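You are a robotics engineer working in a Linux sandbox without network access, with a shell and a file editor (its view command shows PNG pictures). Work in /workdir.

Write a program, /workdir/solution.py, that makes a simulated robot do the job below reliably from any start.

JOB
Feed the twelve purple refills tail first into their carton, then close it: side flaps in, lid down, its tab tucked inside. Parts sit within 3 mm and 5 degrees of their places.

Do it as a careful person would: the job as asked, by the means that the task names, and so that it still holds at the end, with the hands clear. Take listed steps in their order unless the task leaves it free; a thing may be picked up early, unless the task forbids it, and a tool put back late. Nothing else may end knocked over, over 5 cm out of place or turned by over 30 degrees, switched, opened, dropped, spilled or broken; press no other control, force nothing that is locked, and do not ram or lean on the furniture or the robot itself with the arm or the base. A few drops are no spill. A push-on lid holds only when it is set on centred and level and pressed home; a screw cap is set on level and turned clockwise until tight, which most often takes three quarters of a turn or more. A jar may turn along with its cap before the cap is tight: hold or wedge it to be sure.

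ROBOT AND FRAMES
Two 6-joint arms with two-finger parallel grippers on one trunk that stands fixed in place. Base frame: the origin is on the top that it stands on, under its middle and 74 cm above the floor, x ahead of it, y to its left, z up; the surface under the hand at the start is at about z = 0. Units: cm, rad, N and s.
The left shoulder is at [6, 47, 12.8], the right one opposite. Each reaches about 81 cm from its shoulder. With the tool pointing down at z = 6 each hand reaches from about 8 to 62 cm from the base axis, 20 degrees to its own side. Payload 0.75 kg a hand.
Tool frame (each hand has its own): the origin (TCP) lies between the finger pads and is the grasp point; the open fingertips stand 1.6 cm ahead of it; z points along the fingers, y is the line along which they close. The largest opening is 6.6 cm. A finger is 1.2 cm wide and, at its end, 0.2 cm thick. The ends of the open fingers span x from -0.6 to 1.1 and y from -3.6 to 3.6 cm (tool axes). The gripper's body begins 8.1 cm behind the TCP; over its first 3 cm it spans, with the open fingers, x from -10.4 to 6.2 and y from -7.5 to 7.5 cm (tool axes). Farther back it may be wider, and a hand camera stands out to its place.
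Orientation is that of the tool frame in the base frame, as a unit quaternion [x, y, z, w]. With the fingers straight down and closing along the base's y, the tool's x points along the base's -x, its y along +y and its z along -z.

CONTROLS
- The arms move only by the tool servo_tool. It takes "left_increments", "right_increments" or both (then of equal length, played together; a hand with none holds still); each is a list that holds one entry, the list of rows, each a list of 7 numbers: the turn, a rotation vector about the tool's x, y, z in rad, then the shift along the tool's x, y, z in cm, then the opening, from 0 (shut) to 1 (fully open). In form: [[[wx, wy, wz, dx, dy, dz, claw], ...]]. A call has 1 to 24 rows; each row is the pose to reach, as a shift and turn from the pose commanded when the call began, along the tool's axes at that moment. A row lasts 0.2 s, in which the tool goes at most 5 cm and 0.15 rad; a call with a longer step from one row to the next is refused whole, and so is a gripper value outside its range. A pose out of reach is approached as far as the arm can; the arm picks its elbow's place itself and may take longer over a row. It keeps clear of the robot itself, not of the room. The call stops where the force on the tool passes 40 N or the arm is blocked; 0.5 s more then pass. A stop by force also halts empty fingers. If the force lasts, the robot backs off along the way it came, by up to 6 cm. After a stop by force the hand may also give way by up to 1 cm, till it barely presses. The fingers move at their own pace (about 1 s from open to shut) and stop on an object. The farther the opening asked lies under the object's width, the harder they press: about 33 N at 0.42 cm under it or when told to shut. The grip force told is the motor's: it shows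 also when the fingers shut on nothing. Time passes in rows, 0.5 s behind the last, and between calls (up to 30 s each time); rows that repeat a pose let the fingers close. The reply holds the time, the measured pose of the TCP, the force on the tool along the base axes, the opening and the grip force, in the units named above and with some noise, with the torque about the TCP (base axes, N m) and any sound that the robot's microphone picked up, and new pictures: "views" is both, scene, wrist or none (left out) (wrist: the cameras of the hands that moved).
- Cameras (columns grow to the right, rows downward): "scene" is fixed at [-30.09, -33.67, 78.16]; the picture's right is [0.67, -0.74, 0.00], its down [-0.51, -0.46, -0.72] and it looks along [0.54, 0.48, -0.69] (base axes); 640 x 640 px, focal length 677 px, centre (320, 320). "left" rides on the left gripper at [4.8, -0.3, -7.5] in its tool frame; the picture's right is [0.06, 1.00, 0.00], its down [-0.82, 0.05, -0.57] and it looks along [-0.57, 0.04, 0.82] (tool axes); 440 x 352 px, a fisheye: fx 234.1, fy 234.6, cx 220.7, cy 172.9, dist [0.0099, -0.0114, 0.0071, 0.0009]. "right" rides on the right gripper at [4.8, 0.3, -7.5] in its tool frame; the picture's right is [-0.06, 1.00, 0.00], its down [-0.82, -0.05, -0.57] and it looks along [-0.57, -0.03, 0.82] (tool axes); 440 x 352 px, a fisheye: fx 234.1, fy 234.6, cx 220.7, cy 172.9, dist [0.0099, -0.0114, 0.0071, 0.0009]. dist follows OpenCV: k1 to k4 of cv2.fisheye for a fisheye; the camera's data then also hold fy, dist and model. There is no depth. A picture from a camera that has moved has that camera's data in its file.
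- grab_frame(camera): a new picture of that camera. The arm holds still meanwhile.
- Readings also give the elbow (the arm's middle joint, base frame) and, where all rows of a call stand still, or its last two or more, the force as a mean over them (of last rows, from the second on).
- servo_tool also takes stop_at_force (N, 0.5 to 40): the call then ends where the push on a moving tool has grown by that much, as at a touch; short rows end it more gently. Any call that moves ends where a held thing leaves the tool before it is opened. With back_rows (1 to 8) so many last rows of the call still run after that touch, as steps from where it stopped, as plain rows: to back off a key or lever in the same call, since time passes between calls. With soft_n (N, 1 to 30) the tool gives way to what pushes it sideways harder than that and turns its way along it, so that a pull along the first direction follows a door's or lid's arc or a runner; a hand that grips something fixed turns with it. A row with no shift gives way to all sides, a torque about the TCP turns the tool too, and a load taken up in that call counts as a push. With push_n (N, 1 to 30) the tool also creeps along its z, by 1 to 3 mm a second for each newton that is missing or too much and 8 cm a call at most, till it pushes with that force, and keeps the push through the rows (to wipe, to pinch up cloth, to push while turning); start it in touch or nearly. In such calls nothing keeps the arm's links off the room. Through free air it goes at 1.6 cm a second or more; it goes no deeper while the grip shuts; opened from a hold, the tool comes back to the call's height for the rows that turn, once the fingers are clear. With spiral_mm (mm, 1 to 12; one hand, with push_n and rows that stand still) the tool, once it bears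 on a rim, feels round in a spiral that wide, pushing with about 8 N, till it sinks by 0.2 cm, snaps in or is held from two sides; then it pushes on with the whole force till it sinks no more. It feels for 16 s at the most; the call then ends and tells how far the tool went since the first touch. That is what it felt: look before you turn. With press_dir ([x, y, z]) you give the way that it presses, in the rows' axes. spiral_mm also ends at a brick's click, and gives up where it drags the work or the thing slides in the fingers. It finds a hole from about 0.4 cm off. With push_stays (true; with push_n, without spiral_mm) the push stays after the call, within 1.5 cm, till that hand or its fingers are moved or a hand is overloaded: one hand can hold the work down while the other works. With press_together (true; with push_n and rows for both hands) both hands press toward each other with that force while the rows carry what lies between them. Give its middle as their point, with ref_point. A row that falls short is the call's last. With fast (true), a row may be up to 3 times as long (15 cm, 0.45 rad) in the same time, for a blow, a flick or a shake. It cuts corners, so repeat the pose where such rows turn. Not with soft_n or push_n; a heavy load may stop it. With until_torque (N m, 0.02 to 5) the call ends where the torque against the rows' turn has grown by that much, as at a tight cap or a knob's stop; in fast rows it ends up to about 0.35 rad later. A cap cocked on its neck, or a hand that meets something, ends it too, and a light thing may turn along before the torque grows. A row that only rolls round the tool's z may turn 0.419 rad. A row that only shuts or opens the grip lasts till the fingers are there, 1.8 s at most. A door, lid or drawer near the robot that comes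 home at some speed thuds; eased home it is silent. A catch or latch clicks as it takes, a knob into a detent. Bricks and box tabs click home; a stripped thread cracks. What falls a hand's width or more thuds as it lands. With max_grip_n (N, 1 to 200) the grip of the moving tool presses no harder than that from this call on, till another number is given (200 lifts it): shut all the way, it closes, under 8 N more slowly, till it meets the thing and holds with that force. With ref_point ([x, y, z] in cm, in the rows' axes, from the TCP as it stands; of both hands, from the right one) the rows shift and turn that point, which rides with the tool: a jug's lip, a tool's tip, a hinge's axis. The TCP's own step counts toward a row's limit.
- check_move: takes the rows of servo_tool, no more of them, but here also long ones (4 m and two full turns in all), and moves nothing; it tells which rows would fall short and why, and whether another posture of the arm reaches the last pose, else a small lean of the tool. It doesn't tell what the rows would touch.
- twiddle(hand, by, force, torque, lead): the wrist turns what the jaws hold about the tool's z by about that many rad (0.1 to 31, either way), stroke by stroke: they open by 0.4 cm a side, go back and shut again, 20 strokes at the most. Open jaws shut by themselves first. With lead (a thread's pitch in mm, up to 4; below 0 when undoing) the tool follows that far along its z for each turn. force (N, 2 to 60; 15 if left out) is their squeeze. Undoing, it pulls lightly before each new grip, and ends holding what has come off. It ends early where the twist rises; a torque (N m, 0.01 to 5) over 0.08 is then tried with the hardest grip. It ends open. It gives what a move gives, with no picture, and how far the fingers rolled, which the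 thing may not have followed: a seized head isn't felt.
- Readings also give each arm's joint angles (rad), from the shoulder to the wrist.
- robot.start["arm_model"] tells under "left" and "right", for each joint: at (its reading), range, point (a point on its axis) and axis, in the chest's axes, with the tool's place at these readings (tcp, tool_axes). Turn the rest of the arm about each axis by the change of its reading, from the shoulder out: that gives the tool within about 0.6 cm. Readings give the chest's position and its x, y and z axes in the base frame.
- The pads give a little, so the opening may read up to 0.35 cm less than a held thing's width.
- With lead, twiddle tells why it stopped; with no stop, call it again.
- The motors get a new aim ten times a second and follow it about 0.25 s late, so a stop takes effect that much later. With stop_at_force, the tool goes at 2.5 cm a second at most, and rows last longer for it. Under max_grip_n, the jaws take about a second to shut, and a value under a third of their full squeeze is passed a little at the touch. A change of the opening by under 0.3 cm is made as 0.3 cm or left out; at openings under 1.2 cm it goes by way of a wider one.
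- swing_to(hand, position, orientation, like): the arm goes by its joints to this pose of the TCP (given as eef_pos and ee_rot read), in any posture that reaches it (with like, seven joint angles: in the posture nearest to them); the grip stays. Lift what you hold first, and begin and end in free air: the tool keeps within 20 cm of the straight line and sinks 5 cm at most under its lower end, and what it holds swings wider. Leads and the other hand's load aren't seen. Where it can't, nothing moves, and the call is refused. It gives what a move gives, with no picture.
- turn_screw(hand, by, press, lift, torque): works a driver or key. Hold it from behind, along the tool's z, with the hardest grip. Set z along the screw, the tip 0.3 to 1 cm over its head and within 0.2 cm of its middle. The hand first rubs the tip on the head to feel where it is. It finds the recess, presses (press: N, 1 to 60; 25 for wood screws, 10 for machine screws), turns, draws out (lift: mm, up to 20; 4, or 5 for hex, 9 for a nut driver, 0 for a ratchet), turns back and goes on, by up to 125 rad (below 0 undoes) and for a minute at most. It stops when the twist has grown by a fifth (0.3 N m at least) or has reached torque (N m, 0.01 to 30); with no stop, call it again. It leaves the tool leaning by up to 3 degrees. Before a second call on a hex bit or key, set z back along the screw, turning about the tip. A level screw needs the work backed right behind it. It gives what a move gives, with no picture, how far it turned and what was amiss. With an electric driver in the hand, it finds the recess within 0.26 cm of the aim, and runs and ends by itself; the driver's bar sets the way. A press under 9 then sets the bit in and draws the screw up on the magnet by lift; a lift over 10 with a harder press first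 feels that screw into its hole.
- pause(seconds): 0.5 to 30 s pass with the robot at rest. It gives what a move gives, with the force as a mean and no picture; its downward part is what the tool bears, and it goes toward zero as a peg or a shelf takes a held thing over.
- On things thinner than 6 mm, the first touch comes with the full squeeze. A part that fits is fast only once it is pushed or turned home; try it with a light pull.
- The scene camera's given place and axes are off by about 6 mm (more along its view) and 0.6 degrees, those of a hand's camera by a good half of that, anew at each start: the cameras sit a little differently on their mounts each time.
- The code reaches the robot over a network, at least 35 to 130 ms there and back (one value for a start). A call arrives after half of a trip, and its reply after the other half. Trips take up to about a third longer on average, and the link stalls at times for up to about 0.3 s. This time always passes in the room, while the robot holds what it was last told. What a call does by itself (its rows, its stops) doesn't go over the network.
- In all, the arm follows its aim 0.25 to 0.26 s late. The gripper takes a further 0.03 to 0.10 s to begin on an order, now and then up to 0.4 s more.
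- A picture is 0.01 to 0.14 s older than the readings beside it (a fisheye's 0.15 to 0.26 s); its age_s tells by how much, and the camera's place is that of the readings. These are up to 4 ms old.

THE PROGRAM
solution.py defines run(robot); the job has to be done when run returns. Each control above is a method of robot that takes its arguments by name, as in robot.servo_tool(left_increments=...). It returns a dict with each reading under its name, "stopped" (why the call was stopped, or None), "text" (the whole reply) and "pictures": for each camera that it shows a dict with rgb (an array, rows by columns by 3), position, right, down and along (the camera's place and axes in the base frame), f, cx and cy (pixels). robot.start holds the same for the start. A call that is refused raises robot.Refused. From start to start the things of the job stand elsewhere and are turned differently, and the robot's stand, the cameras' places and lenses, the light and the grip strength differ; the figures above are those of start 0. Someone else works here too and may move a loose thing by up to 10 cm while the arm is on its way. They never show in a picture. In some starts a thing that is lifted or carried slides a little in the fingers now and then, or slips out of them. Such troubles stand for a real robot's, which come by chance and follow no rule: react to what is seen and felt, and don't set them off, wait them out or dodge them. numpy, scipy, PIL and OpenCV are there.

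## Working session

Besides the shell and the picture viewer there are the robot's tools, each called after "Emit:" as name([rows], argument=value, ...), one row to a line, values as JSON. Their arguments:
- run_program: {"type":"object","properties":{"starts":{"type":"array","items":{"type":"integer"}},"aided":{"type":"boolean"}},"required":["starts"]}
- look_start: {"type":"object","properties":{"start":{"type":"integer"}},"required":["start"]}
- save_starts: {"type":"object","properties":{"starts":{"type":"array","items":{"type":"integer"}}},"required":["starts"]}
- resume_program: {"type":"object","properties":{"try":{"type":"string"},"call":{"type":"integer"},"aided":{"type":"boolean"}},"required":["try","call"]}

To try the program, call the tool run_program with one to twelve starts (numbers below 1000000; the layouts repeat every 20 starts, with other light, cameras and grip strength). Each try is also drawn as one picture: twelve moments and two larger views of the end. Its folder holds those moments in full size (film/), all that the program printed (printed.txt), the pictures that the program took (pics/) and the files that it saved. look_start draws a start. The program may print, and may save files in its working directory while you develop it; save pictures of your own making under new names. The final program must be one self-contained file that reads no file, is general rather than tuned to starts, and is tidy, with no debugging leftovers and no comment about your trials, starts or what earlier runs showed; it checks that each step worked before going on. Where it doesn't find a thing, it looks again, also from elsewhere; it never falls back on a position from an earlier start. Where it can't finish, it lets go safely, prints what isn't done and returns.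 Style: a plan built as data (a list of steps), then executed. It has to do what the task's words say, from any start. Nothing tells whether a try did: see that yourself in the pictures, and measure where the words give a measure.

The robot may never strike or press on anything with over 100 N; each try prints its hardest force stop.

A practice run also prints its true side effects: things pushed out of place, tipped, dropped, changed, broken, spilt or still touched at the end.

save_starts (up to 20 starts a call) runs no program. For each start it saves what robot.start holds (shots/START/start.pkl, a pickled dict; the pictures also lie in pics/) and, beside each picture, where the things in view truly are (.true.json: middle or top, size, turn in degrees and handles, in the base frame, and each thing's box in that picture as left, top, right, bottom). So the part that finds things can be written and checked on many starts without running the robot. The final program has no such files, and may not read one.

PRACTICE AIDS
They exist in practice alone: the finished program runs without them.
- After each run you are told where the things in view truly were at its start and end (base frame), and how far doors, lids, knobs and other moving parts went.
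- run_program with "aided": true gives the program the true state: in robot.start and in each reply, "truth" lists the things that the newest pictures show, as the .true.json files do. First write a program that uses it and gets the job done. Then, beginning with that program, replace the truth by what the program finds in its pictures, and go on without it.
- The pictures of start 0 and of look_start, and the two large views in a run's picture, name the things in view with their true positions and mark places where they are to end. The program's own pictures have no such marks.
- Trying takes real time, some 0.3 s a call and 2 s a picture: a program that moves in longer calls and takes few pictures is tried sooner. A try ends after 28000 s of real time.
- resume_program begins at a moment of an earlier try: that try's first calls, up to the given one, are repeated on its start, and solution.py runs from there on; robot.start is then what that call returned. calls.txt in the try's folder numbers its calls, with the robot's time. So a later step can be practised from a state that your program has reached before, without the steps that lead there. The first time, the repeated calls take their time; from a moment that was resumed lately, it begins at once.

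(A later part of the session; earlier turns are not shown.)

Emit:
run_program(starts=[1384,6000,6021,6042,6063,6085,6107,6129,6151,6176], aided=true)

```text
start 1384: the program ran to its end; ended at 755 s after 576 calls; force stops 0; side effects: none; picture: runs/150_start1384/film.png
truly, at the start (base frame, cm): purple ink refill middle [14.8, 14.0, 10.3], turned -180.0 degrees; purple ink refill middle [22.8, 14.0, 10.3], turned -180.0 degrees; purple ink refill middle [14.8, 18.5, 10.3], turned -180.0 degrees; purple ink refill middle [22.8, 18.5, 10.3], turned -180.0 degrees; purple ink refill middle [14.8, 23.0, 10.3], turned -180.0 degrees; purple ink refill middle [22.8, 23.0, 10.3], turned -180.0 degrees; purple ink refill middle [14.8, -13.0, 10.3], turned -180.0 degrees; purple ink refill middle [22.8, -13.0, 10.3], turned -180.0 degrees; purple ink refill middle [14.8, -17.5, 10.3], turned -180.0 degrees; purple ink refill middle [22.8, -17.5, 10.3], turned -180.0 degrees; purple ink refill middle [14.8, -22.0, 10.3], turned -180.0 degrees; purple ink refill middle [22.8, -22.0, 10.3], turned -180.0 degrees; purple ink carton tuck tab middle [23.4, 0.5, 24.1], turned to 12.0 degrees (shut 100.0, open 0.0); purple ink carton lid middle [22.0, 0.5, 21.7], turned to 122.0 degrees (shut 0.0, open 150.0); purple ink carton right flap middle [19.0, -2.7, 21.0], turned to 118.0 degrees (shut 0.0, open 140.0); purple ink carton left flap middle [18.9, 3.6, 21.1], turned to 112.0 degrees (shut 0.0, open 140.0)
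truly, at the end (base frame, cm): purple ink carton right flap middle [18.9, -1.1, 20.2], turned to 1.4 degrees (shut 0.0, open 140.0); purple ink carton lid middle [18.9, 0.5, 20.3], turned to 0.0 degrees (shut 0.0, open 150.0); purple ink carton tuck tab middle [16.7, 0.6, 19.7], turned to 83.0 degrees (shut 100.0, open 0.0); purple ink refill carton middle [18.8, 0.5, 10.7], turned -91.0 degrees; refill carton leaflet middle [44.8, 9.9, 13.3], turned -85.0 degrees; refill packing board middle [18.8, 0.5, 3.5], turned -90.0 degrees; practice cloth middle [31.0, -53.8, 1.5], its own corners [[22.3, -47.1, 2.0], [20.3, -60.6, 0.2], [38.8, -59.4, 1.2], [40.8, -49.1, 0.1]], 31% lying open
truly, parts that move: purple ink carton tuck tab turns from 100 (shut) to 0 (open) degrees: 12 at the start, 12 to 100 on the way, 83 at the end; purple ink carton lid turns from 0 (shut) to 150 (open) degrees: 122 at the start, -0 to 123.1 on the way, 0 at the end; purple ink carton right flap turns from 0 (shut) to 140 (open) degrees: 118 at the start, 1.4 to 118.1 on the way, 1.4 at the end; purple ink carton left flap turns from 0 (shut) to 140 (open) degrees: 112 at the start, 1 to 112.1 on the way, 1.4 at the end
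Done: twelve refills are in the carton, and it is closed.
lef1 lid0 rig1 tuc83

start 6000: the program ran to its end; ended at 696 s after 556 calls; force stops 0; side effects: none; picture: runs/150_start6000/film.png
truly, at the start (base frame, cm): purple ink refill middle [14.8, 14.0, 10.3], turned -180.0 degrees; purple ink refill middle [22.8, 14.0, 10.3], turned -180.0 degrees; purple ink refill middle [14.8, 18.5, 10.3], turned -180.0 degrees; purple ink refill middle [22.8, 18.5, 10.3], turned -180.0 degrees; purple ink refill middle [14.8, 23.0, 10.3], turned -180.0 degrees; purple ink refill middle [22.8, 23.0, 10.3], turned -180.0 degrees; purple ink refill middle [14.8, -13.0, 10.3], turned -180.0 degrees; purple ink refill middle [22.8, -13.0, 10.3], turned -180.0 degrees; purple ink refill middle [14.8, -17.5, 10.3], turned -180.0 degrees; purple ink refill middle [22.8, -17.5, 10.3], turned -180.0 degrees; purple ink refill middle [14.8, -22.0, 10.3], turned -180.0 degrees; purple ink refill middle [22.8, -22.0, 10.3], turned -180.0 degrees; purple ink carton tuck tab middle [23.4, 0.5, 24.1], turned to 12.0 degrees (shut 100.0, open 0.0); purple ink carton right flap middle [19.0, -2.7, 21.0], turned to 118.0 degrees (shut 0.0, open 140.0); purple ink carton lid middle [22.0, 0.5, 21.7], turned to 122.0 degrees (shut 0.0, open 150.0); purple ink carton left flap middle [18.9, 3.6, 21.1], turned to 112.0 degrees (shut 0.0, open 140.0)
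truly, at the end (base frame, cm): purple ink carton right flap middle [18.9, -1.1, 20.2], turned to 1.4 degrees (shut 0.0, open 140.0); purple ink carton lid middle [18.9, 0.5, 20.3], turned to 0.0 degrees (shut 0.0, open 150.0); purple ink carton tuck tab middle [16.7, 0.6, 19.7], turned to 83.0 degrees (shut 100.0, open 0.0); purple ink refill carton middle [18.8, 0.5, 10.7], turned -92.0 degrees; refill packing board middle [18.8, 0.5, 3.5], turned -90.0 degrees; refill carton leaflet middle [47.6, -5.2, 13.3], turned -104.0 degrees; practice cloth middle [31.0, -53.8, 1.5], its own corners [[22.3, -47.1, 2.0], [20.3, -60.6, 0.2], [38.8, -59.4, 1.2], [40.8, -49.1, 0.1]], 31% lying open
truly, parts that move: purple ink carton tuck tab turns from 100 (shut) to 0 (open) degrees: 12 at the start, 12 to 100 on the way, 83 at the end; purple ink carton right flap turns from 0 (shut) to 140 (open) degrees: 118 at the start, 1.4 to 118.1 on the way, 1.4 at the end; purple ink carton lid turns from 0 (shut) to 150 (open) degrees: 122 at the start, -0 to 126.2 on the way, 0 at the end; purple ink carton left flap turns from 0 (shut) to 140 (open) degrees: 112 at the start, 1.4 to 112.1 on the way, 1.4 at the end
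Done: twelve refills are in the carton, and it is closed.
lef1 lid0 rig1 tuc83

start 6021: the program ran to its end; ended at 1031 s after 821 calls; force stops 0; side effects: none; picture: runs/150_start6021/film.png
truly, at the start (base frame, cm): purple ink refill middle [14.8, 14.0, 10.3], turned 180.0 degrees; purple ink refill middle [22.8, 14.0, 10.3], turned 180.0 degrees; purple ink refill middle [14.8, 18.5, 10.3], turned 180.0 degrees; purple ink refill middle [22.8, 18.5, 10.3], turned 180.0 degrees; purple ink refill middle [14.8, 23.0, 10.3], turned 180.0 degrees; purple ink refill middle [22.8, 23.0, 10.3], turned 180.0 degrees; purple ink refill middle [14.8, -13.0, 10.3], turned 180.0 degrees; purple ink refill middle [22.8, -13.0, 10.3], turned 180.0 degrees; purple ink refill middle [14.8, -17.5, 10.3], turned 180.0 degrees; purple ink refill middle [22.8, -17.5, 10.3], turned 180.0 degrees; purple ink refill middle [14.8, -22.0, 10.3], turned 180.0 degrees; purple ink refill middle [22.8, -22.0, 10.3], turned 180.0 degrees; purple ink carton tuck tab middle [23.4, 0.5, 24.1], turned to 12.0 degrees (shut 100.0, open 0.0); purple ink carton right flap middle [19.0, -2.7, 21.0], turned to 118.0 degrees (shut 0.0, open 140.0); purple ink carton lid middle [22.0, 0.5, 21.7], turned to 122.0 degrees (shut 0.0, open 150.0); purple ink carton left flap middle [19.0, 3.6, 21.1], turned to 112.0 degrees (shut 0.0, open 140.0)
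truly, at the end (base frame, cm): purple ink carton left flap middle [18.9, 2.2, 20.2], turned to 2.6 degrees (shut 0.0, open 140.0); purple ink carton lid middle [18.9, 0.5, 20.6], turned to 7.7 degrees (shut 0.0, open 150.0); purple ink carton tuck tab middle [16.7, 0.6, 20.2], turned to 87.9 degrees (shut 100.0, open 0.0); purple ink carton right flap middle [18.9, -1.1, 20.2], turned to 2.6 degrees (shut 0.0, open 140.0); purple ink refill carton middle [18.8, 0.6, 10.7], turned -91.0 degrees; refill packing board middle [18.8, 0.5, 3.5], turned -90.0 degrees; refill carton leaflet middle [42.3, -3.3, 13.3], turned -80.0 degrees
truly, parts that move: purple ink carton tuck tab turns from 100 (shut) to 0 (open) degrees: 12 at the start, 12 to 100 on the way, 87.9 at the end; purple ink carton right flap turns from 0 (shut) to 140 (open) degrees: 118 at the start, 2.5 to 118.1 on the way, 2.6 at the end; purple ink carton lid turns from 0 (shut) to 150 (open) degrees: 122 at the start, 7.4 to 123.9 on the way, 7.7 at the end; purple ink carton left flap turns from 0 (shut) to 140 (open) degrees: 112 at the start, -0 to 112.1 on the way, 2.6 at the end
feed refill 4: the right hand's camera does not find the board
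tuck in the tab: the lid does not stay down, so its tab is not home
tuck in the tab: the lid does not stay down, so its tab is not home
tuck in the tab: the lid does not stay down, so its tab is not home
tuck in the tab: the lid does not stay down, so its tab is not home
tuck in the tab: the lid does not stay down, so its tab is not home
Not done: tuck in the tab; clear the hands
lef3 lid8 rig3 tuc88

start 6042: the program ran to its end; ended at 1140 s after 898 calls; force stops 0; side effects: none; picture: runs/150_start6042/film.png
truly, at the start (base frame, cm): purple ink refill middle [14.8, 14.0, 10.3], turned -180.0 degrees; purple ink refill middle [22.8, 14.0, 10.3], turned -180.0 degrees; purple ink refill middle [14.8, 18.5, 10.3], turned -180.0 degrees; purple ink refill middle [22.8, 18.5, 10.3], turned -180.0 degrees; purple ink refill middle [14.8, 23.0, 10.3], turned -180.0 degrees; purple ink refill middle [22.8, 23.0, 10.3], turned -180.0 degrees; purple ink refill middle [14.8, -13.0, 10.3], turned -180.0 degrees; purple ink refill middle [22.8, -13.0, 10.3], turned -180.0 degrees; purple ink refill middle [14.8, -17.5, 10.3], turned -180.0 degrees; purple ink refill middle [22.8, -17.5, 10.3], turned -180.0 degrees; purple ink refill middle [14.8, -22.0, 10.3], turned -180.0 degrees; purple ink refill middle [22.8, -22.0, 10.3], turned -180.0 degrees; purple ink carton tuck tab middle [23.4, 0.5, 24.1], turned to 12.0 degrees (shut 100.0, open 0.0); purple ink carton right flap middle [19.0, -2.7, 21.0], turned to 118.0 degrees (shut 0.0, open 140.0); purple ink carton left flap middle [18.9, 3.6, 21.1], turned to 112.0 degrees (shut 0.0, open 140.0); purple ink carton lid middle [22.0, 0.5, 21.7], turned to 122.0 degrees (shut 0.0, open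 150.0)
truly, at the end (base frame, cm): purple ink carton right flap middle [18.9, -1.1, 20.2], turned to 1.4 degrees (shut 0.0, open 140.0); purple ink carton lid middle [18.9, 0.5, 20.3], turned to 0.0 degrees (shut 0.0, open 150.0); purple ink carton tuck tab middle [16.7, 0.6, 19.7], turned to 83.0 degrees (shut 100.0, open 0.0); purple ink refill carton middle [18.8, 0.5, 10.7], turned -91.0 degrees; refill packing board middle [18.8, 0.5, 3.5], turned -90.0 degrees; refill carton leaflet middle [45.5, 10.9, 13.3], turned -95.0 degrees; practice cloth middle [31.0, -53.8, 1.5], its own corners [[22.3, -47.1, 2.0], [20.3, -60.6, 0.2], [38.8, -59.4, 1.2], [40.8, -49.1, 0.1]], 31% lying open
truly, parts that move: purple ink carton tuck tab turns from 100 (shut) to 0 (open) degrees: 12 at the start, 12 to 100 on the way, 83 at the end; purple ink carton right flap turns from 0 (shut) to 140 (open) degrees: 118 at the start, 1.4 to 118.2 on the way, 1.4 at the end; purple ink carton left flap turns from 0 (shut) to 140 (open) degrees: 112 at the start, -0 to 113.3 on the way, 1.4 at the end; purple ink carton lid turns from 0 (shut) to 150 (open) degrees: 122 at the start, -0 to 126.2 on the way, 0 at the end
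feed refill 8: the refill's tail has caught at the mouth
feed refill 10: the refill's tail has caught at the mouth
Some refills may still lean off their places.
Done: twelve refills are in the carton, and it is closed.
lef1 lid0 rig1 tuc83

start 6063: the program ran to its end; ended at 807 s after 646 calls; force stops 0; side effects: none; picture: runs/150_start6063/film.png
truly, at the start (base frame, cm): purple ink refill middle [14.8, 14.0, 10.3], turned -180.0 degrees; purple ink refill middle [22.8, 14.0, 10.3], turned -180.0 degrees; purple ink refill middle [14.8, 18.5, 10.3], turned -180.0 degrees; purple ink refill middle [22.8, 18.5, 10.3], turned -180.0 degrees; purple ink refill middle [14.8, 23.0, 10.3], turned -180.0 degrees; purple ink refill middle [22.8, 23.0, 10.3], turned -180.0 degrees; purple ink refill middle [14.8, -13.0, 10.3], turned -180.0 degrees; purple ink refill middle [22.8, -13.0, 10.3], turned -180.0 degrees; purple ink refill middle [14.8, -17.5, 10.3], turned -180.0 degrees; purple ink refill middle [22.8, -17.5, 10.3], turned -180.0 degrees; purple ink refill middle [14.8, -22.0, 10.3], turned -180.0 degrees; purple ink refill middle [22.8, -22.0, 10.3], turned -180.0 degrees; purple ink carton tuck tab middle [23.4, 0.5, 24.1], turned to 12.0 degrees (shut 100.0, open 0.0); purple ink carton right flap middle [19.0, -2.7, 21.0], turned to 118.0 degrees (shut 0.0, open 140.0); purple ink carton lid middle [22.0, 0.5, 21.7], turned to 122.0 degrees (shut 0.0, open 150.0); purple ink carton left flap middle [18.9, 3.6, 21.1], turned to 112.0 degrees (shut 0.0, open 140.0)
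truly, at the end (base frame, cm): purple ink carton right flap middle [18.9, -1.1, 20.2], turned to 2.0 degrees (shut 0.0, open 140.0); purple ink carton lid middle [18.9, 0.5, 20.5], turned to 3.8 degrees (shut 0.0, open 150.0); purple ink carton tuck tab middle [16.7, 0.6, 19.9], turned to 85.8 degrees (shut 100.0, open 0.0); purple ink refill carton middle [18.8, 0.5, 10.7], turned -91.0 degrees; refill packing board middle [18.8, 0.5, 3.5], turned -90.0 degrees; refill carton leaflet middle [45.6, -6.7, 13.3], turned -87.0 degrees; practice cloth middle [31.0, -53.8, 1.5], its own corners [[22.3, -47.1, 2.0], [20.3, -60.6, 0.2], [38.8, -59.4, 1.2], [40.8, -49.1, 0.1]], 31% lying open
truly, parts that move: purple ink carton tuck tab turns from 100 (shut) to 0 (open) degrees: 12 at the start, 12 to 100 on the way, 85.8 at the end; purple ink carton right flap turns from 0 (shut) to 140 (open) degrees: 118 at the start, 2 to 121.6 on the way, 2 at the end; purple ink carton lid turns from 0 (shut) to 150 (open) degrees: 122 at the start, 3.8 to 124.5 on the way, 3.8 at the end; purple ink carton left flap turns from 0 (shut) to 140 (open) degrees: 112 at the start, 2.5 to 113.7 on the way, 2.6 at the end
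tuck in the tab: the lid does not stay down, so its tab is not home
Done: twelve refills are in the carton, and it is closed.
lid4 rig2 tuc86

start 6085: the program ran to its end; ended at 576 s after 430 calls; force stops 0; side effects: dozen refill is still touched; picture: runs/150_start6085/film.png
truly, at the start (base frame, cm): purple ink refill middle [14.8, 14.0, 10.3], turned -180.0 degrees; purple ink refill middle [22.8, 14.0, 10.3], turned -180.0 degrees; purple ink refill middle [14.8, 18.5, 10.3], turned -180.0 degrees; purple ink refill middle [22.8, 18.5, 10.3], turned -180.0 degrees; purple ink refill middle [14.8, 23.0, 10.3], turned -180.0 degrees; purple ink refill middle [22.8, 23.0, 10.3], turned -180.0 degrees; purple ink refill middle [14.8, -13.0, 10.3], turned -180.0 degrees; purple ink refill middle [22.8, -13.0, 10.3], turned -180.0 degrees; purple ink refill middle [14.8, -17.5, 10.3], turned -180.0 degrees; purple ink refill middle [22.8, -17.5, 10.3], turned -180.0 degrees; purple ink refill middle [14.8, -22.0, 10.3], turned -180.0 degrees; purple ink refill middle [22.8, -22.0, 10.3], turned -180.0 degrees; purple ink carton tuck tab middle [23.4, 0.5, 24.1], turned to 12.0 degrees (shut 100.0, open 0.0); purple ink carton lid middle [22.0, 0.5, 21.7], turned to 122.0 degrees (shut 0.0, open 150.0); purple ink carton left flap middle [18.9, 3.6, 21.1], turned to 112.0 degrees (shut 0.0, open 140.0); purple ink carton right flap middle [19.0, -2.7, 21.0], turned to 118.0 degrees (shut 0.0, open 140.0)
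truly, at the end (base frame, cm): purple ink refill middle [17.1, -0.7, 10.5], turned -2.0 degrees; purple ink refill middle [22.8, 14.0, 10.3], turned 16.0 degrees; purple ink refill middle [18.2, -0.6, 10.5], turned -4.0 degrees; purple ink refill middle [17.7, -0.7, 10.5], turned -3.0 degrees; purple ink refill middle [19.6, -0.5, 10.4], turned -7.0 degrees; purple ink refill middle [19.0, -0.6, 10.4], turned -4.0 degrees; purple ink refill middle [14.7, -14.5, 30.1], turned -90.0 degrees; purple ink refill middle [22.8, -13.0, 10.3], turned 17.0 degrees; purple ink refill middle [18.1, 1.8, 10.5], turned -1.0 degrees; purple ink refill middle [17.6, 1.8, 10.5], turned -2.0 degrees; purple ink refill middle [19.3, 1.8, 10.4], turned 1.0 degrees; purple ink refill middle [17.0, 1.8, 10.5], turned -2.0 degrees; purple ink carton right flap middle [19.0, -2.6, 21.0], turned to 118.1 degrees (shut 0.0, open 140.0); purple ink carton tuck tab middle [23.3, 0.6, 24.2], turned to 12.0 degrees (shut 100.0, open 0.0); purple ink carton left flap middle [19.0, 3.6, 21.1], turned to 112.1 degrees (shut 0.0, open 140.0); purple ink carton lid middle [22.1, 0.6, 21.7], turned to 119.8 degrees (shut 0.0, open 150.0)
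truly, parts that move: purple ink carton tuck tab turns from 100 (shut) to 0 (open) degrees: 12 at the start, 12 to 12 on the way, 12 at the end; purple ink carton lid turns from 0 (shut) to 150 (open) degrees: 122 at the start, 119.8 to 122 on the way, 119.8 at the end; purple ink carton left flap turns from 0 (shut) to 140 (open) degrees: 112 at the start, 112 to 112.1 on the way, 112.1 at the end; purple ink carton right flap turns from 0 (shut) to 140 (open) degrees: 118 at the start, 118 to 118.1 on the way, 118.1 at the end
feed refill 10: the refill's tail has caught at the mouth
feed refill 10: the refill's tail has caught at the mouth
feed refill 10: the refill's tail has caught at the mouth
feed refill 10: the refill's tail has caught at the mouth
feed refill 10: the refill's tail has caught at the mouth
feed refill 10: the refill has swung in the fingers
feed refill 10: the refill's tail has caught at the mouth
feed refill 10: the refill's tail has caught at the mouth
Not done: feed refill 10; feed refill 11; feed refill 12; crease the tab; stand the refills upright; fold in the right flap; fold in the left flap; bring the lid down; tuck in the tab; clear the hands
lef112 lid120 rig118 tuc12

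start 6107: the program ran to its end; ended at 825 s after 600 calls; force stops 0; side effects: none; picture: runs/150_start6107/film.png
truly, at the start (base frame, cm): purple ink refill middle [14.8, 9.0, 10.3], turned -180.0 degrees; purple ink refill middle [22.8, 9.0, 10.3], turned -180.0 degrees; purple ink refill middle [14.8, 13.5, 10.3], turned -180.0 degrees; purple ink refill middle [22.8, 13.5, 10.3], turned -180.0 degrees; purple ink refill middle [14.8, 18.0, 10.3], turned -180.0 degrees; purple ink refill middle [22.8, 18.0, 10.3], turned -180.0 degrees; purple ink refill middle [14.8, -18.0, 10.3], turned -180.0 degrees; purple ink refill middle [22.8, -18.0, 10.3], turned -180.0 degrees; purple ink refill middle [14.8, -22.5, 10.3], turned -180.0 degrees; purple ink refill middle [22.8, -22.5, 10.3], turned -180.0 degrees; purple ink refill middle [14.8, -27.0, 10.3], turned -180.0 degrees; purple ink refill middle [22.8, -27.0, 10.3], turned -180.0 degrees; purple ink carton tuck tab middle [23.4, -4.5, 24.1], turned to 12.0 degrees (shut 100.0, open 0.0); purple ink carton right flap middle [19.0, -7.7, 21.0], turned to 118.0 degrees (shut 0.0, open 140.0); purple ink carton lid middle [22.1, -4.5, 21.7], turned to 122.0 degrees (shut 0.0, open 150.0); purple ink carton left flap middle [19.0, -1.4, 21.1], turned to 112.0 degrees (shut 0.0, open 140.0)
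truly, at the end (base frame, cm): purple ink carton right flap middle [18.9, -6.1, 20.2], turned to 1.4 degrees (shut 0.0, open 140.0); purple ink carton lid middle [18.9, -4.4, 20.3], turned to 0.0 degrees (shut 0.0, open 150.0); purple ink carton tuck tab middle [16.6, -4.4, 19.7], turned to 83.0 degrees (shut 100.0, open 0.0); purple ink refill carton middle [18.8, -4.4, 10.7], turned -91.0 degrees; refill packing board middle [18.8, -4.5, 3.5], turned -90.0 degrees; refill carton leaflet middle [46.9, -1.4, 13.3], turned -94.0 degrees; practice cloth middle [31.0, -58.8, 1.5], its own corners [[22.3, -52.1, 2.0], [20.3, -65.6, 0.2], [38.8, -64.4, 1.2], [40.8, -54.1, 0.1]], 31% lying open
truly, parts that move: purple ink carton tuck tab turns from 100 (shut) to 0 (open) degrees: 12 at the start, 12 to 100 on the way, 83 at the end; purple ink carton right flap turns from 0 (shut) to 140 (open) degrees: 118 at the start, 1.4 to 118.1 on the way, 1.4 at the end; purple ink carton lid turns from 0 (shut) to 150 (open) degrees: 122 at the start, -0 to 124.9 on the way, 0 at the end; purple ink carton left flap turns from 0 (shut) to 140 (open) degrees: 112 at the start, 1.4 to 112.1 on the way, 1.4 at the end
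Done: twelve refills are in the carton, and it is closed.
lef1 lid0 rig1 tuc83

start 6129: the program ran to its end; ended at 824 s after 652 calls; force stops 0; side effects: none; picture: runs/150_start6129/film.png
truly, at the start (base frame, cm): purple ink refill middle [14.8, 14.0, 10.3], turned 180.0 degrees; purple ink refill middle [22.8, 14.0, 10.3], turned 180.0 degrees; purple ink refill middle [14.8, 18.5, 10.3], turned 180.0 degrees; purple ink refill middle [22.8, 18.5, 10.3], turned 180.0 degrees; purple ink refill middle [14.8, 23.0, 10.3], turned 180.0 degrees; purple ink refill middle [22.8, 23.0, 10.3], turned 180.0 degrees; purple ink refill middle [14.8, -13.0, 10.3], turned 180.0 degrees; purple ink refill middle [22.8, -13.0, 10.3], turned 180.0 degrees; purple ink refill middle [14.8, -17.5, 10.3], turned 180.0 degrees; purple ink refill middle [22.8, -17.5, 10.3], turned 180.0 degrees; purple ink refill middle [14.8, -22.0, 10.3], turned 180.0 degrees; purple ink refill middle [22.8, -22.0, 10.3], turned 180.0 degrees; purple ink carton tuck tab middle [23.4, 0.5, 24.1], turned to 12.0 degrees (shut 100.0, open 0.0); purple ink carton lid middle [22.0, 0.5, 21.7], turned to 122.0 degrees (shut 0.0, open 150.0); purple ink carton right flap middle [19.0, -2.7, 21.0], turned to 118.0 degrees (shut 0.0, open 140.0); purple ink carton left flap middle [19.0, 3.6, 21.1], turned to 112.0 degrees (shut 0.0, open 140.0)
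truly, at the end (base frame, cm): purple ink carton right flap middle [18.9, -1.1, 20.2], turned to 1.5 degrees (shut 0.0, open 140.0); purple ink carton left flap middle [19.0, 2.2, 20.2], turned to 1.5 degrees (shut 0.0, open 140.0); purple ink carton lid middle [18.9, 0.5, 20.3], turned to 0.1 degrees (shut 0.0, open 150.0); purple ink carton tuck tab middle [16.7, 0.6, 19.7], turned to 83.1 degrees (shut 100.0, open 0.0); purple ink refill carton middle [18.8, 0.5, 10.7], turned -91.0 degrees; refill packing board middle [18.8, 0.5, 3.5], turned -90.0 degrees; refill carton leaflet middle [48.2, -6.7, 13.3], turned -87.0 degrees; practice cloth middle [31.0, -53.8, 1.5], its own corners [[22.3, -47.1, 2.0], [20.2, -60.6, 0.2], [38.8, -59.4, 1.2], [40.8, -49.1, 0.1]], 31% lying open
truly, parts that move: purple ink carton tuck tab turns from 100 (shut) to 0 (open) degrees: 12 at the start, 12 to 100 on the way, 83.1 at the end; purple ink carton lid turns from 0 (shut) to 150 (open) degrees: 122 at the start, 0.1 to 123.6 on the way, 0.1 at the end; purple ink carton right flap turns from 0 (shut) to 140 (open) degrees: 118 at the start, 1.5 to 118.1 on the way, 1.5 at the end; purple ink carton left flap turns from 0 (shut) to 140 (open) degrees: 112 at the start, 1.5 to 112.1 on the way, 1.5 at the end
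Some refills may still lean off their places.
Done: twelve refills are in the carton, and it is closed.
lef2 lid0 rig2 tuc83

start 6151: the program ran to its end; ended at 1037 s after 867 calls; force stops 0; side effects: none; picture: runs/150_start6151/film.png
truly, at the start (base frame, cm): purple ink refill middle [14.8, 14.0, 10.3], turned -180.0 degrees; purple ink refill middle [22.8, 14.0, 10.3], turned -180.0 degrees; purple ink refill middle [14.8, 18.5, 10.3], turned -180.0 degrees; purple ink refill middle [22.8, 18.5, 10.3], turned -180.0 degrees; purple ink refill middle [14.8, 23.0, 10.3], turned -180.0 degrees; purple ink refill middle [22.8, 23.0, 10.3], turned -180.0 degrees; purple ink refill middle [14.8, -13.0, 10.3], turned -180.0 degrees; purple ink refill middle [22.8, -13.0, 10.3], turned -180.0 degrees; purple ink refill middle [14.8, -17.5, 10.3], turned -180.0 degrees; purple ink refill middle [22.8, -17.5, 10.3], turned -180.0 degrees; purple ink refill middle [14.8, -22.0, 10.3], turned -180.0 degrees; purple ink refill middle [22.8, -22.0, 10.3], turned -180.0 degrees; purple ink carton tuck tab middle [23.4, 0.5, 24.1], turned to 12.0 degrees (shut 100.0, open 0.0); purple ink carton left flap middle [18.9, 3.6, 21.1], turned to 112.0 degrees (shut 0.0, open 140.0); purple ink carton lid middle [22.0, 0.5, 21.7], turned to 122.0 degrees (shut 0.0, open 150.0); purple ink carton right flap middle [19.0, -2.7, 21.0], turned to 118.0 degrees (shut 0.0, open 140.0)
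truly, at the end (base frame, cm): purple ink carton right flap middle [18.9, -1.1, 20.2], turned to 1.4 degrees (shut 0.0, open 140.0); purple ink carton lid middle [18.9, 0.5, 20.3], turned to 0.0 degrees (shut 0.0, open 150.0); purple ink carton tuck tab middle [16.6, 0.6, 19.7], turned to 83.0 degrees (shut 100.0, open 0.0); purple ink refill carton middle [18.8, 0.5, 10.7], turned -91.0 degrees; refill packing board middle [18.8, 0.5, 3.5], turned -90.0 degrees; refill carton leaflet middle [47.4, -2.5, 13.3], turned -83.0 degrees; practice cloth middle [31.0, -53.8, 1.5], its own corners [[22.3, -47.1, 2.0], [20.3, -60.6, 0.2], [38.8, -59.4, 1.2], [40.8, -49.1, 0.1]], 31% lying open
truly, parts that move: purple ink carton tuck tab turns from 100 (shut) to 0 (open) degrees: 12 at the start, 12 to 100 on the way, 83 at the end; purple ink carton left flap turns from 0 (shut) to 140 (open) degrees: 112 at the start, -0 to 114.9 on the way, 1.4 at the end; purple ink carton lid turns from 0 (shut) to 150 (open) degrees: 122 at the start, -0 to 126.9 on the way, 0 at the end; purple ink carton right flap turns from 0 (shut) to 140 (open) degrees: 118 at the start, 0.9 to 118.2 on the way, 1.4 at the end
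feed refill 8: the refill's tail has caught at the mouth
feed refill 8: the refill's tail has caught at the mouth
Done: twelve refills are in the carton, and it is closed.
lef1 lid0 rig1 tuc83

start 6176: the program ran to its end; ended at 872 s after 657 calls; force stops 0; side effects: none; picture: runs/150_start6176/film.png
truly, at the start (base frame, cm): purple ink refill middle [14.8, 19.0, 10.3], turned 180.0 degrees; purple ink refill middle [22.8, 19.0, 10.3], turned 180.0 degrees; purple ink refill middle [14.8, 23.5, 10.3], turned 180.0 degrees; purple ink refill middle [22.8, 23.5, 10.3], turned 180.0 degrees; purple ink refill middle [14.8, 28.0, 10.3], turned 180.0 degrees; purple ink refill middle [22.8, 28.0, 10.3], turned 180.0 degrees; purple ink refill middle [14.8, -8.0, 10.3], turned 180.0 degrees; purple ink refill middle [22.8, -8.0, 10.3], turned 180.0 degrees; purple ink refill middle [14.8, -12.5, 10.3], turned 180.0 degrees; purple ink refill middle [22.8, -12.5, 10.3], turned 180.0 degrees; purple ink refill middle [14.8, -17.0, 10.3], turned 180.0 degrees; purple ink refill middle [22.8, -17.0, 10.3], turned 180.0 degrees; purple ink carton tuck tab middle [23.4, 5.5, 24.1], turned to 12.0 degrees (shut 100.0, open 0.0); purple ink carton left flap middle [19.0, 8.6, 21.1], turned to 112.0 degrees (shut 0.0, open 140.0); purple ink carton lid middle [22.0, 5.5, 21.7], turned to 122.0 degrees (shut 0.0, open 150.0); purple ink carton right flap middle [19.0, 2.3, 21.0], turned to 118.0 degrees (shut 0.0, open 140.0)
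truly, at the end (base frame, cm): purple ink carton right flap middle [18.9, 3.9, 20.2], turned to 1.4 degrees (shut 0.0, open 140.0); purple ink carton lid middle [18.9, 5.5, 20.3], turned to 0.0 degrees (shut 0.0, open 150.0); purple ink carton tuck tab middle [16.7, 5.5, 19.7], turned to 83.0 degrees (shut 100.0, open 0.0); purple ink refill carton middle [18.8, 5.5, 10.7], turned -91.0 degrees; refill packing board middle [18.8, 5.5, 3.5], turned -90.0 degrees; refill carton leaflet middle [44.9, 9.9, 13.3], turned -89.0 degrees; practice cloth middle [31.0, -48.8, 1.5], its own corners [[22.3, -42.1, 2.0], [20.2, -55.6, 0.2], [38.8, -54.4, 1.2], [40.8, -44.1, 0.1]], 31% lying open
truly, parts that move: purple ink carton tuck tab turns from 100 (shut) to 0 (open) degrees: 12 at the start, 12 to 100 on the way, 83 at the end; purple ink carton left flap turns from 0 (shut) to 140 (open) degrees: 112 at the start, 0.4 to 112.1 on the way, 1.4 at the end; purple ink carton lid turns from 0 (shut) to 150 (open) degrees: 122 at the start, -0 to 127.4 on the way, 0 at the end; purple ink carton right flap turns from 0 (shut) to 140 (open) degrees: 118 at the start, 1.4 to 118.2 on the way, 1.4 at the end
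feed refill 8: the refill's tail has caught at the mouth
feed refill 8: the refill's tail has caught at the mouth
feed refill 8: the refill's tail has caught at the mouth
feed refill 8: the refill's tail has caught at the mouth
Done: twelve refills are in the carton, and it is closed.
lef1 lid0 rig1 tuc83
```

```bash
cd /workdir && python3 an3.py 150 2>&1 | tail -80; ls
```

```text
150_start1384 lef1 lid0 rig1 tuc83
   tails  [17 11 5 -1 -8 -13] [15 8 3 -5 -11 -18]
   comb   [19 13 5 -2 -8 -14] [17 9 2 -5 -11 -19] worst 0.32 bad 1 pushes 3
   last12 == fold in the  [18 11 5 -2 -8 -14] [16 9 2 -5 -11 -17] worst 0.25 bad 0
   leans 011000000001 000000
150_start6000 lef1 lid0 rig1 tuc83
   tails  [15 10 3 -3 -10 -15] [13 6 1 -6 -12 -19]
   comb   [19 9 3 -3 -9 -16] [17 7 1 -5 -12 -19] worst 0.29 bad 0 pushes 3
   last12 == fold in the  [19 10 3 -3 -9 -16] [17 7 1 -5 -12 -19] worst 0.29 bad 0
   leans 120000000000 5443322110 32211
150_start6021 feed refill 4: the right hand's camera does not |5x tuck in the tab: the lid does not stay down, so |Not done: tuck in the tab; clear the hands|lef3 lid8 rig3 tuc88
   tails  [17 11 4 -3 -8 -14] [15 8 3 -5 -11 -18]
   comb   [19 14 5 -2 -8 -14] [18 9 3 -4 -10 -17] worst 0.42 bad 2 pushes 3
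   last12 slide_off  [9 4 -2 -7 -12 -18] [7 1 -4 -10 -15 -20] worst 0.93 bad 10
   leans 011000000000 655444332221 3
150_start6042 feed refill 8: the refill's tail has caught at t|feed refill 10: the refill's tail has caught at |Some refills may still lean off their places.|lef1 lid0 rig1 tuc83
   tails  [11 6 0 -5 -11 -16] [9 3 -3 -11 -20]
   comb   [18 7 0 -5 -12 -18] [19 10 3 -3 -12 -19] worst 0.33 bad 1 pushes 23
   last12 == fold in the  [18 8 1 -5 -12 -17] [20 10 3 -3 -11 -19] worst 0.38 bad 1
   leans 220000000000 000000
150_start6063 tuck in the tab: the lid does not stay down, so |lid4 rig2 tuc86
   tails  [17 11 5 -2 -9 -14] [15 9 1 -6 -11 -18]
   comb   [19 12 6 -1 -8 -14] [17 10 3 -4 -10 -16] worst 0.30 bad 0 pushes 4
   last12 == fold in the  [19 12 6 -1 -7 -14] [17 10 3 -4 -10 -16] worst 0.30 bad 0
   leans 000000000000 76654433222 5433221
150_start6085 7x feed refill 10: the refill's tail has caught at |feed refill 10: the refill has swung in the fing|Not done: feed refill 10; feed refill 11; feed r|lef112 lid120 rig118 tuc12
150_start6107 lef1 lid0 rig1 tuc83
   tails  [19 11 5 -2 -8 -14] [17 10 3 -4 -11 -18]
   comb   [19 12 5 -1 -8 -17] [17 10 3 -3 -10 -19] worst 0.40 bad 1 pushes 3
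   last12 == fold in the  [20 13 6 0 -7 -16] [17 10 4 -3 -10 -19] worst 0.48 bad 3
   leans 000000000021 4221
150_start6129 Some refills may still lean off their places.|lef2 lid0 rig2 tuc83
   tails  [17 11 4 -2 -9 -14] [13 2 -5 -10 -16 -21]
   comb   [19 11 6 1 -8 -14] [17 4 -1 -9 -14 -20] worst 0.58 bad 6 pushes 8
   last12 glide  [17 11 5 -1 -8 -14] [14 2 -4 -10 -15 -21] worst 0.79 bad 5
   leans 120011200000 34444
150_start6151 2x feed refill 8: the refill's tail has caught at t|lef1 lid0 rig1 tuc83
   tails  [8 0 -5 -11 -17] [11 3 -2 -6 -12 -19]
   comb   [19 9 1 -4 -12 -17] [17 6 2 -5 -11 -18] worst 0.38 bad 2 pushes 21
   last12 == fold in the  [19 10 1 -4 -12 -17] [17 7 2 -6 -11 -18] worst 0.34 bad 2
   leans 230221010000 23550200000 42000
150_start6176 4x feed refill 8: the refill's tail has caught at t|lef1 lid0 rig1 tuc83
   tails  [17 12 6 0 -8 -21] [15 4 -1 -6 -13 -18]
   comb   [19 14 8 3 -9 -21] [17 7 2 -6 -12 -17] worst 0.73 bad 5 pushes 2
   last12 == fold in the  [19 14 8 3 -9 -21] [17 7 2 -7 -12 -18] worst 0.73 bad 5
   leans 111122200000 3221211110 3322222110 2333444 2333334
__pycache__
an1.py
an2.py
an3.py
an4.py
ba.pkl
ba.py
cl.sh
cy.py
dev
dump.py
fc.py
final_v1.py
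final_v2.py
fl.py
fs.py
ft.py
fu.py
hd0.py
hd1.py
hd2.py
hs.py
hv.py
ik.py
lib.py
mf.sh
mk.sh
mont.py
ob2.py
obs.py
ov.py
pics
pv.py
runs
score.py
shots
show.py
sim1.py
sim2.py
sim3.py
solution.py
src
src_old1
src_old2
src_old3
src_old4
st.sh
start0
sw.py
sx.py
sy.py
t1.py
t10.py
t11.py
t12.py
t13.py
t14.py
t15.py
t16.py
t17.py
t18.py
t19.py
t2.py
t20.py
t21.py
t22.py
t23.py
t24.py
t25.py
t26.py
t27.py
t28.py
t29.py
t3.py
t30.py
t31.py
t32.py
t33.py
t34.py
t35.py
t36.py
t37.py
t38.py
t39.py
t4.py
t40.py
t41.py
t42.py
t43.py
t44.py
t45.py
t46.py
t47.py
t48.py
t49.py
t5.py
t50.py
t51.py
t52.py
t53.py
t54.py
t55.py
t6.py
t7.py
t8.py
t9.py
tl.py
tv.py
v
v.png
vw.py
```

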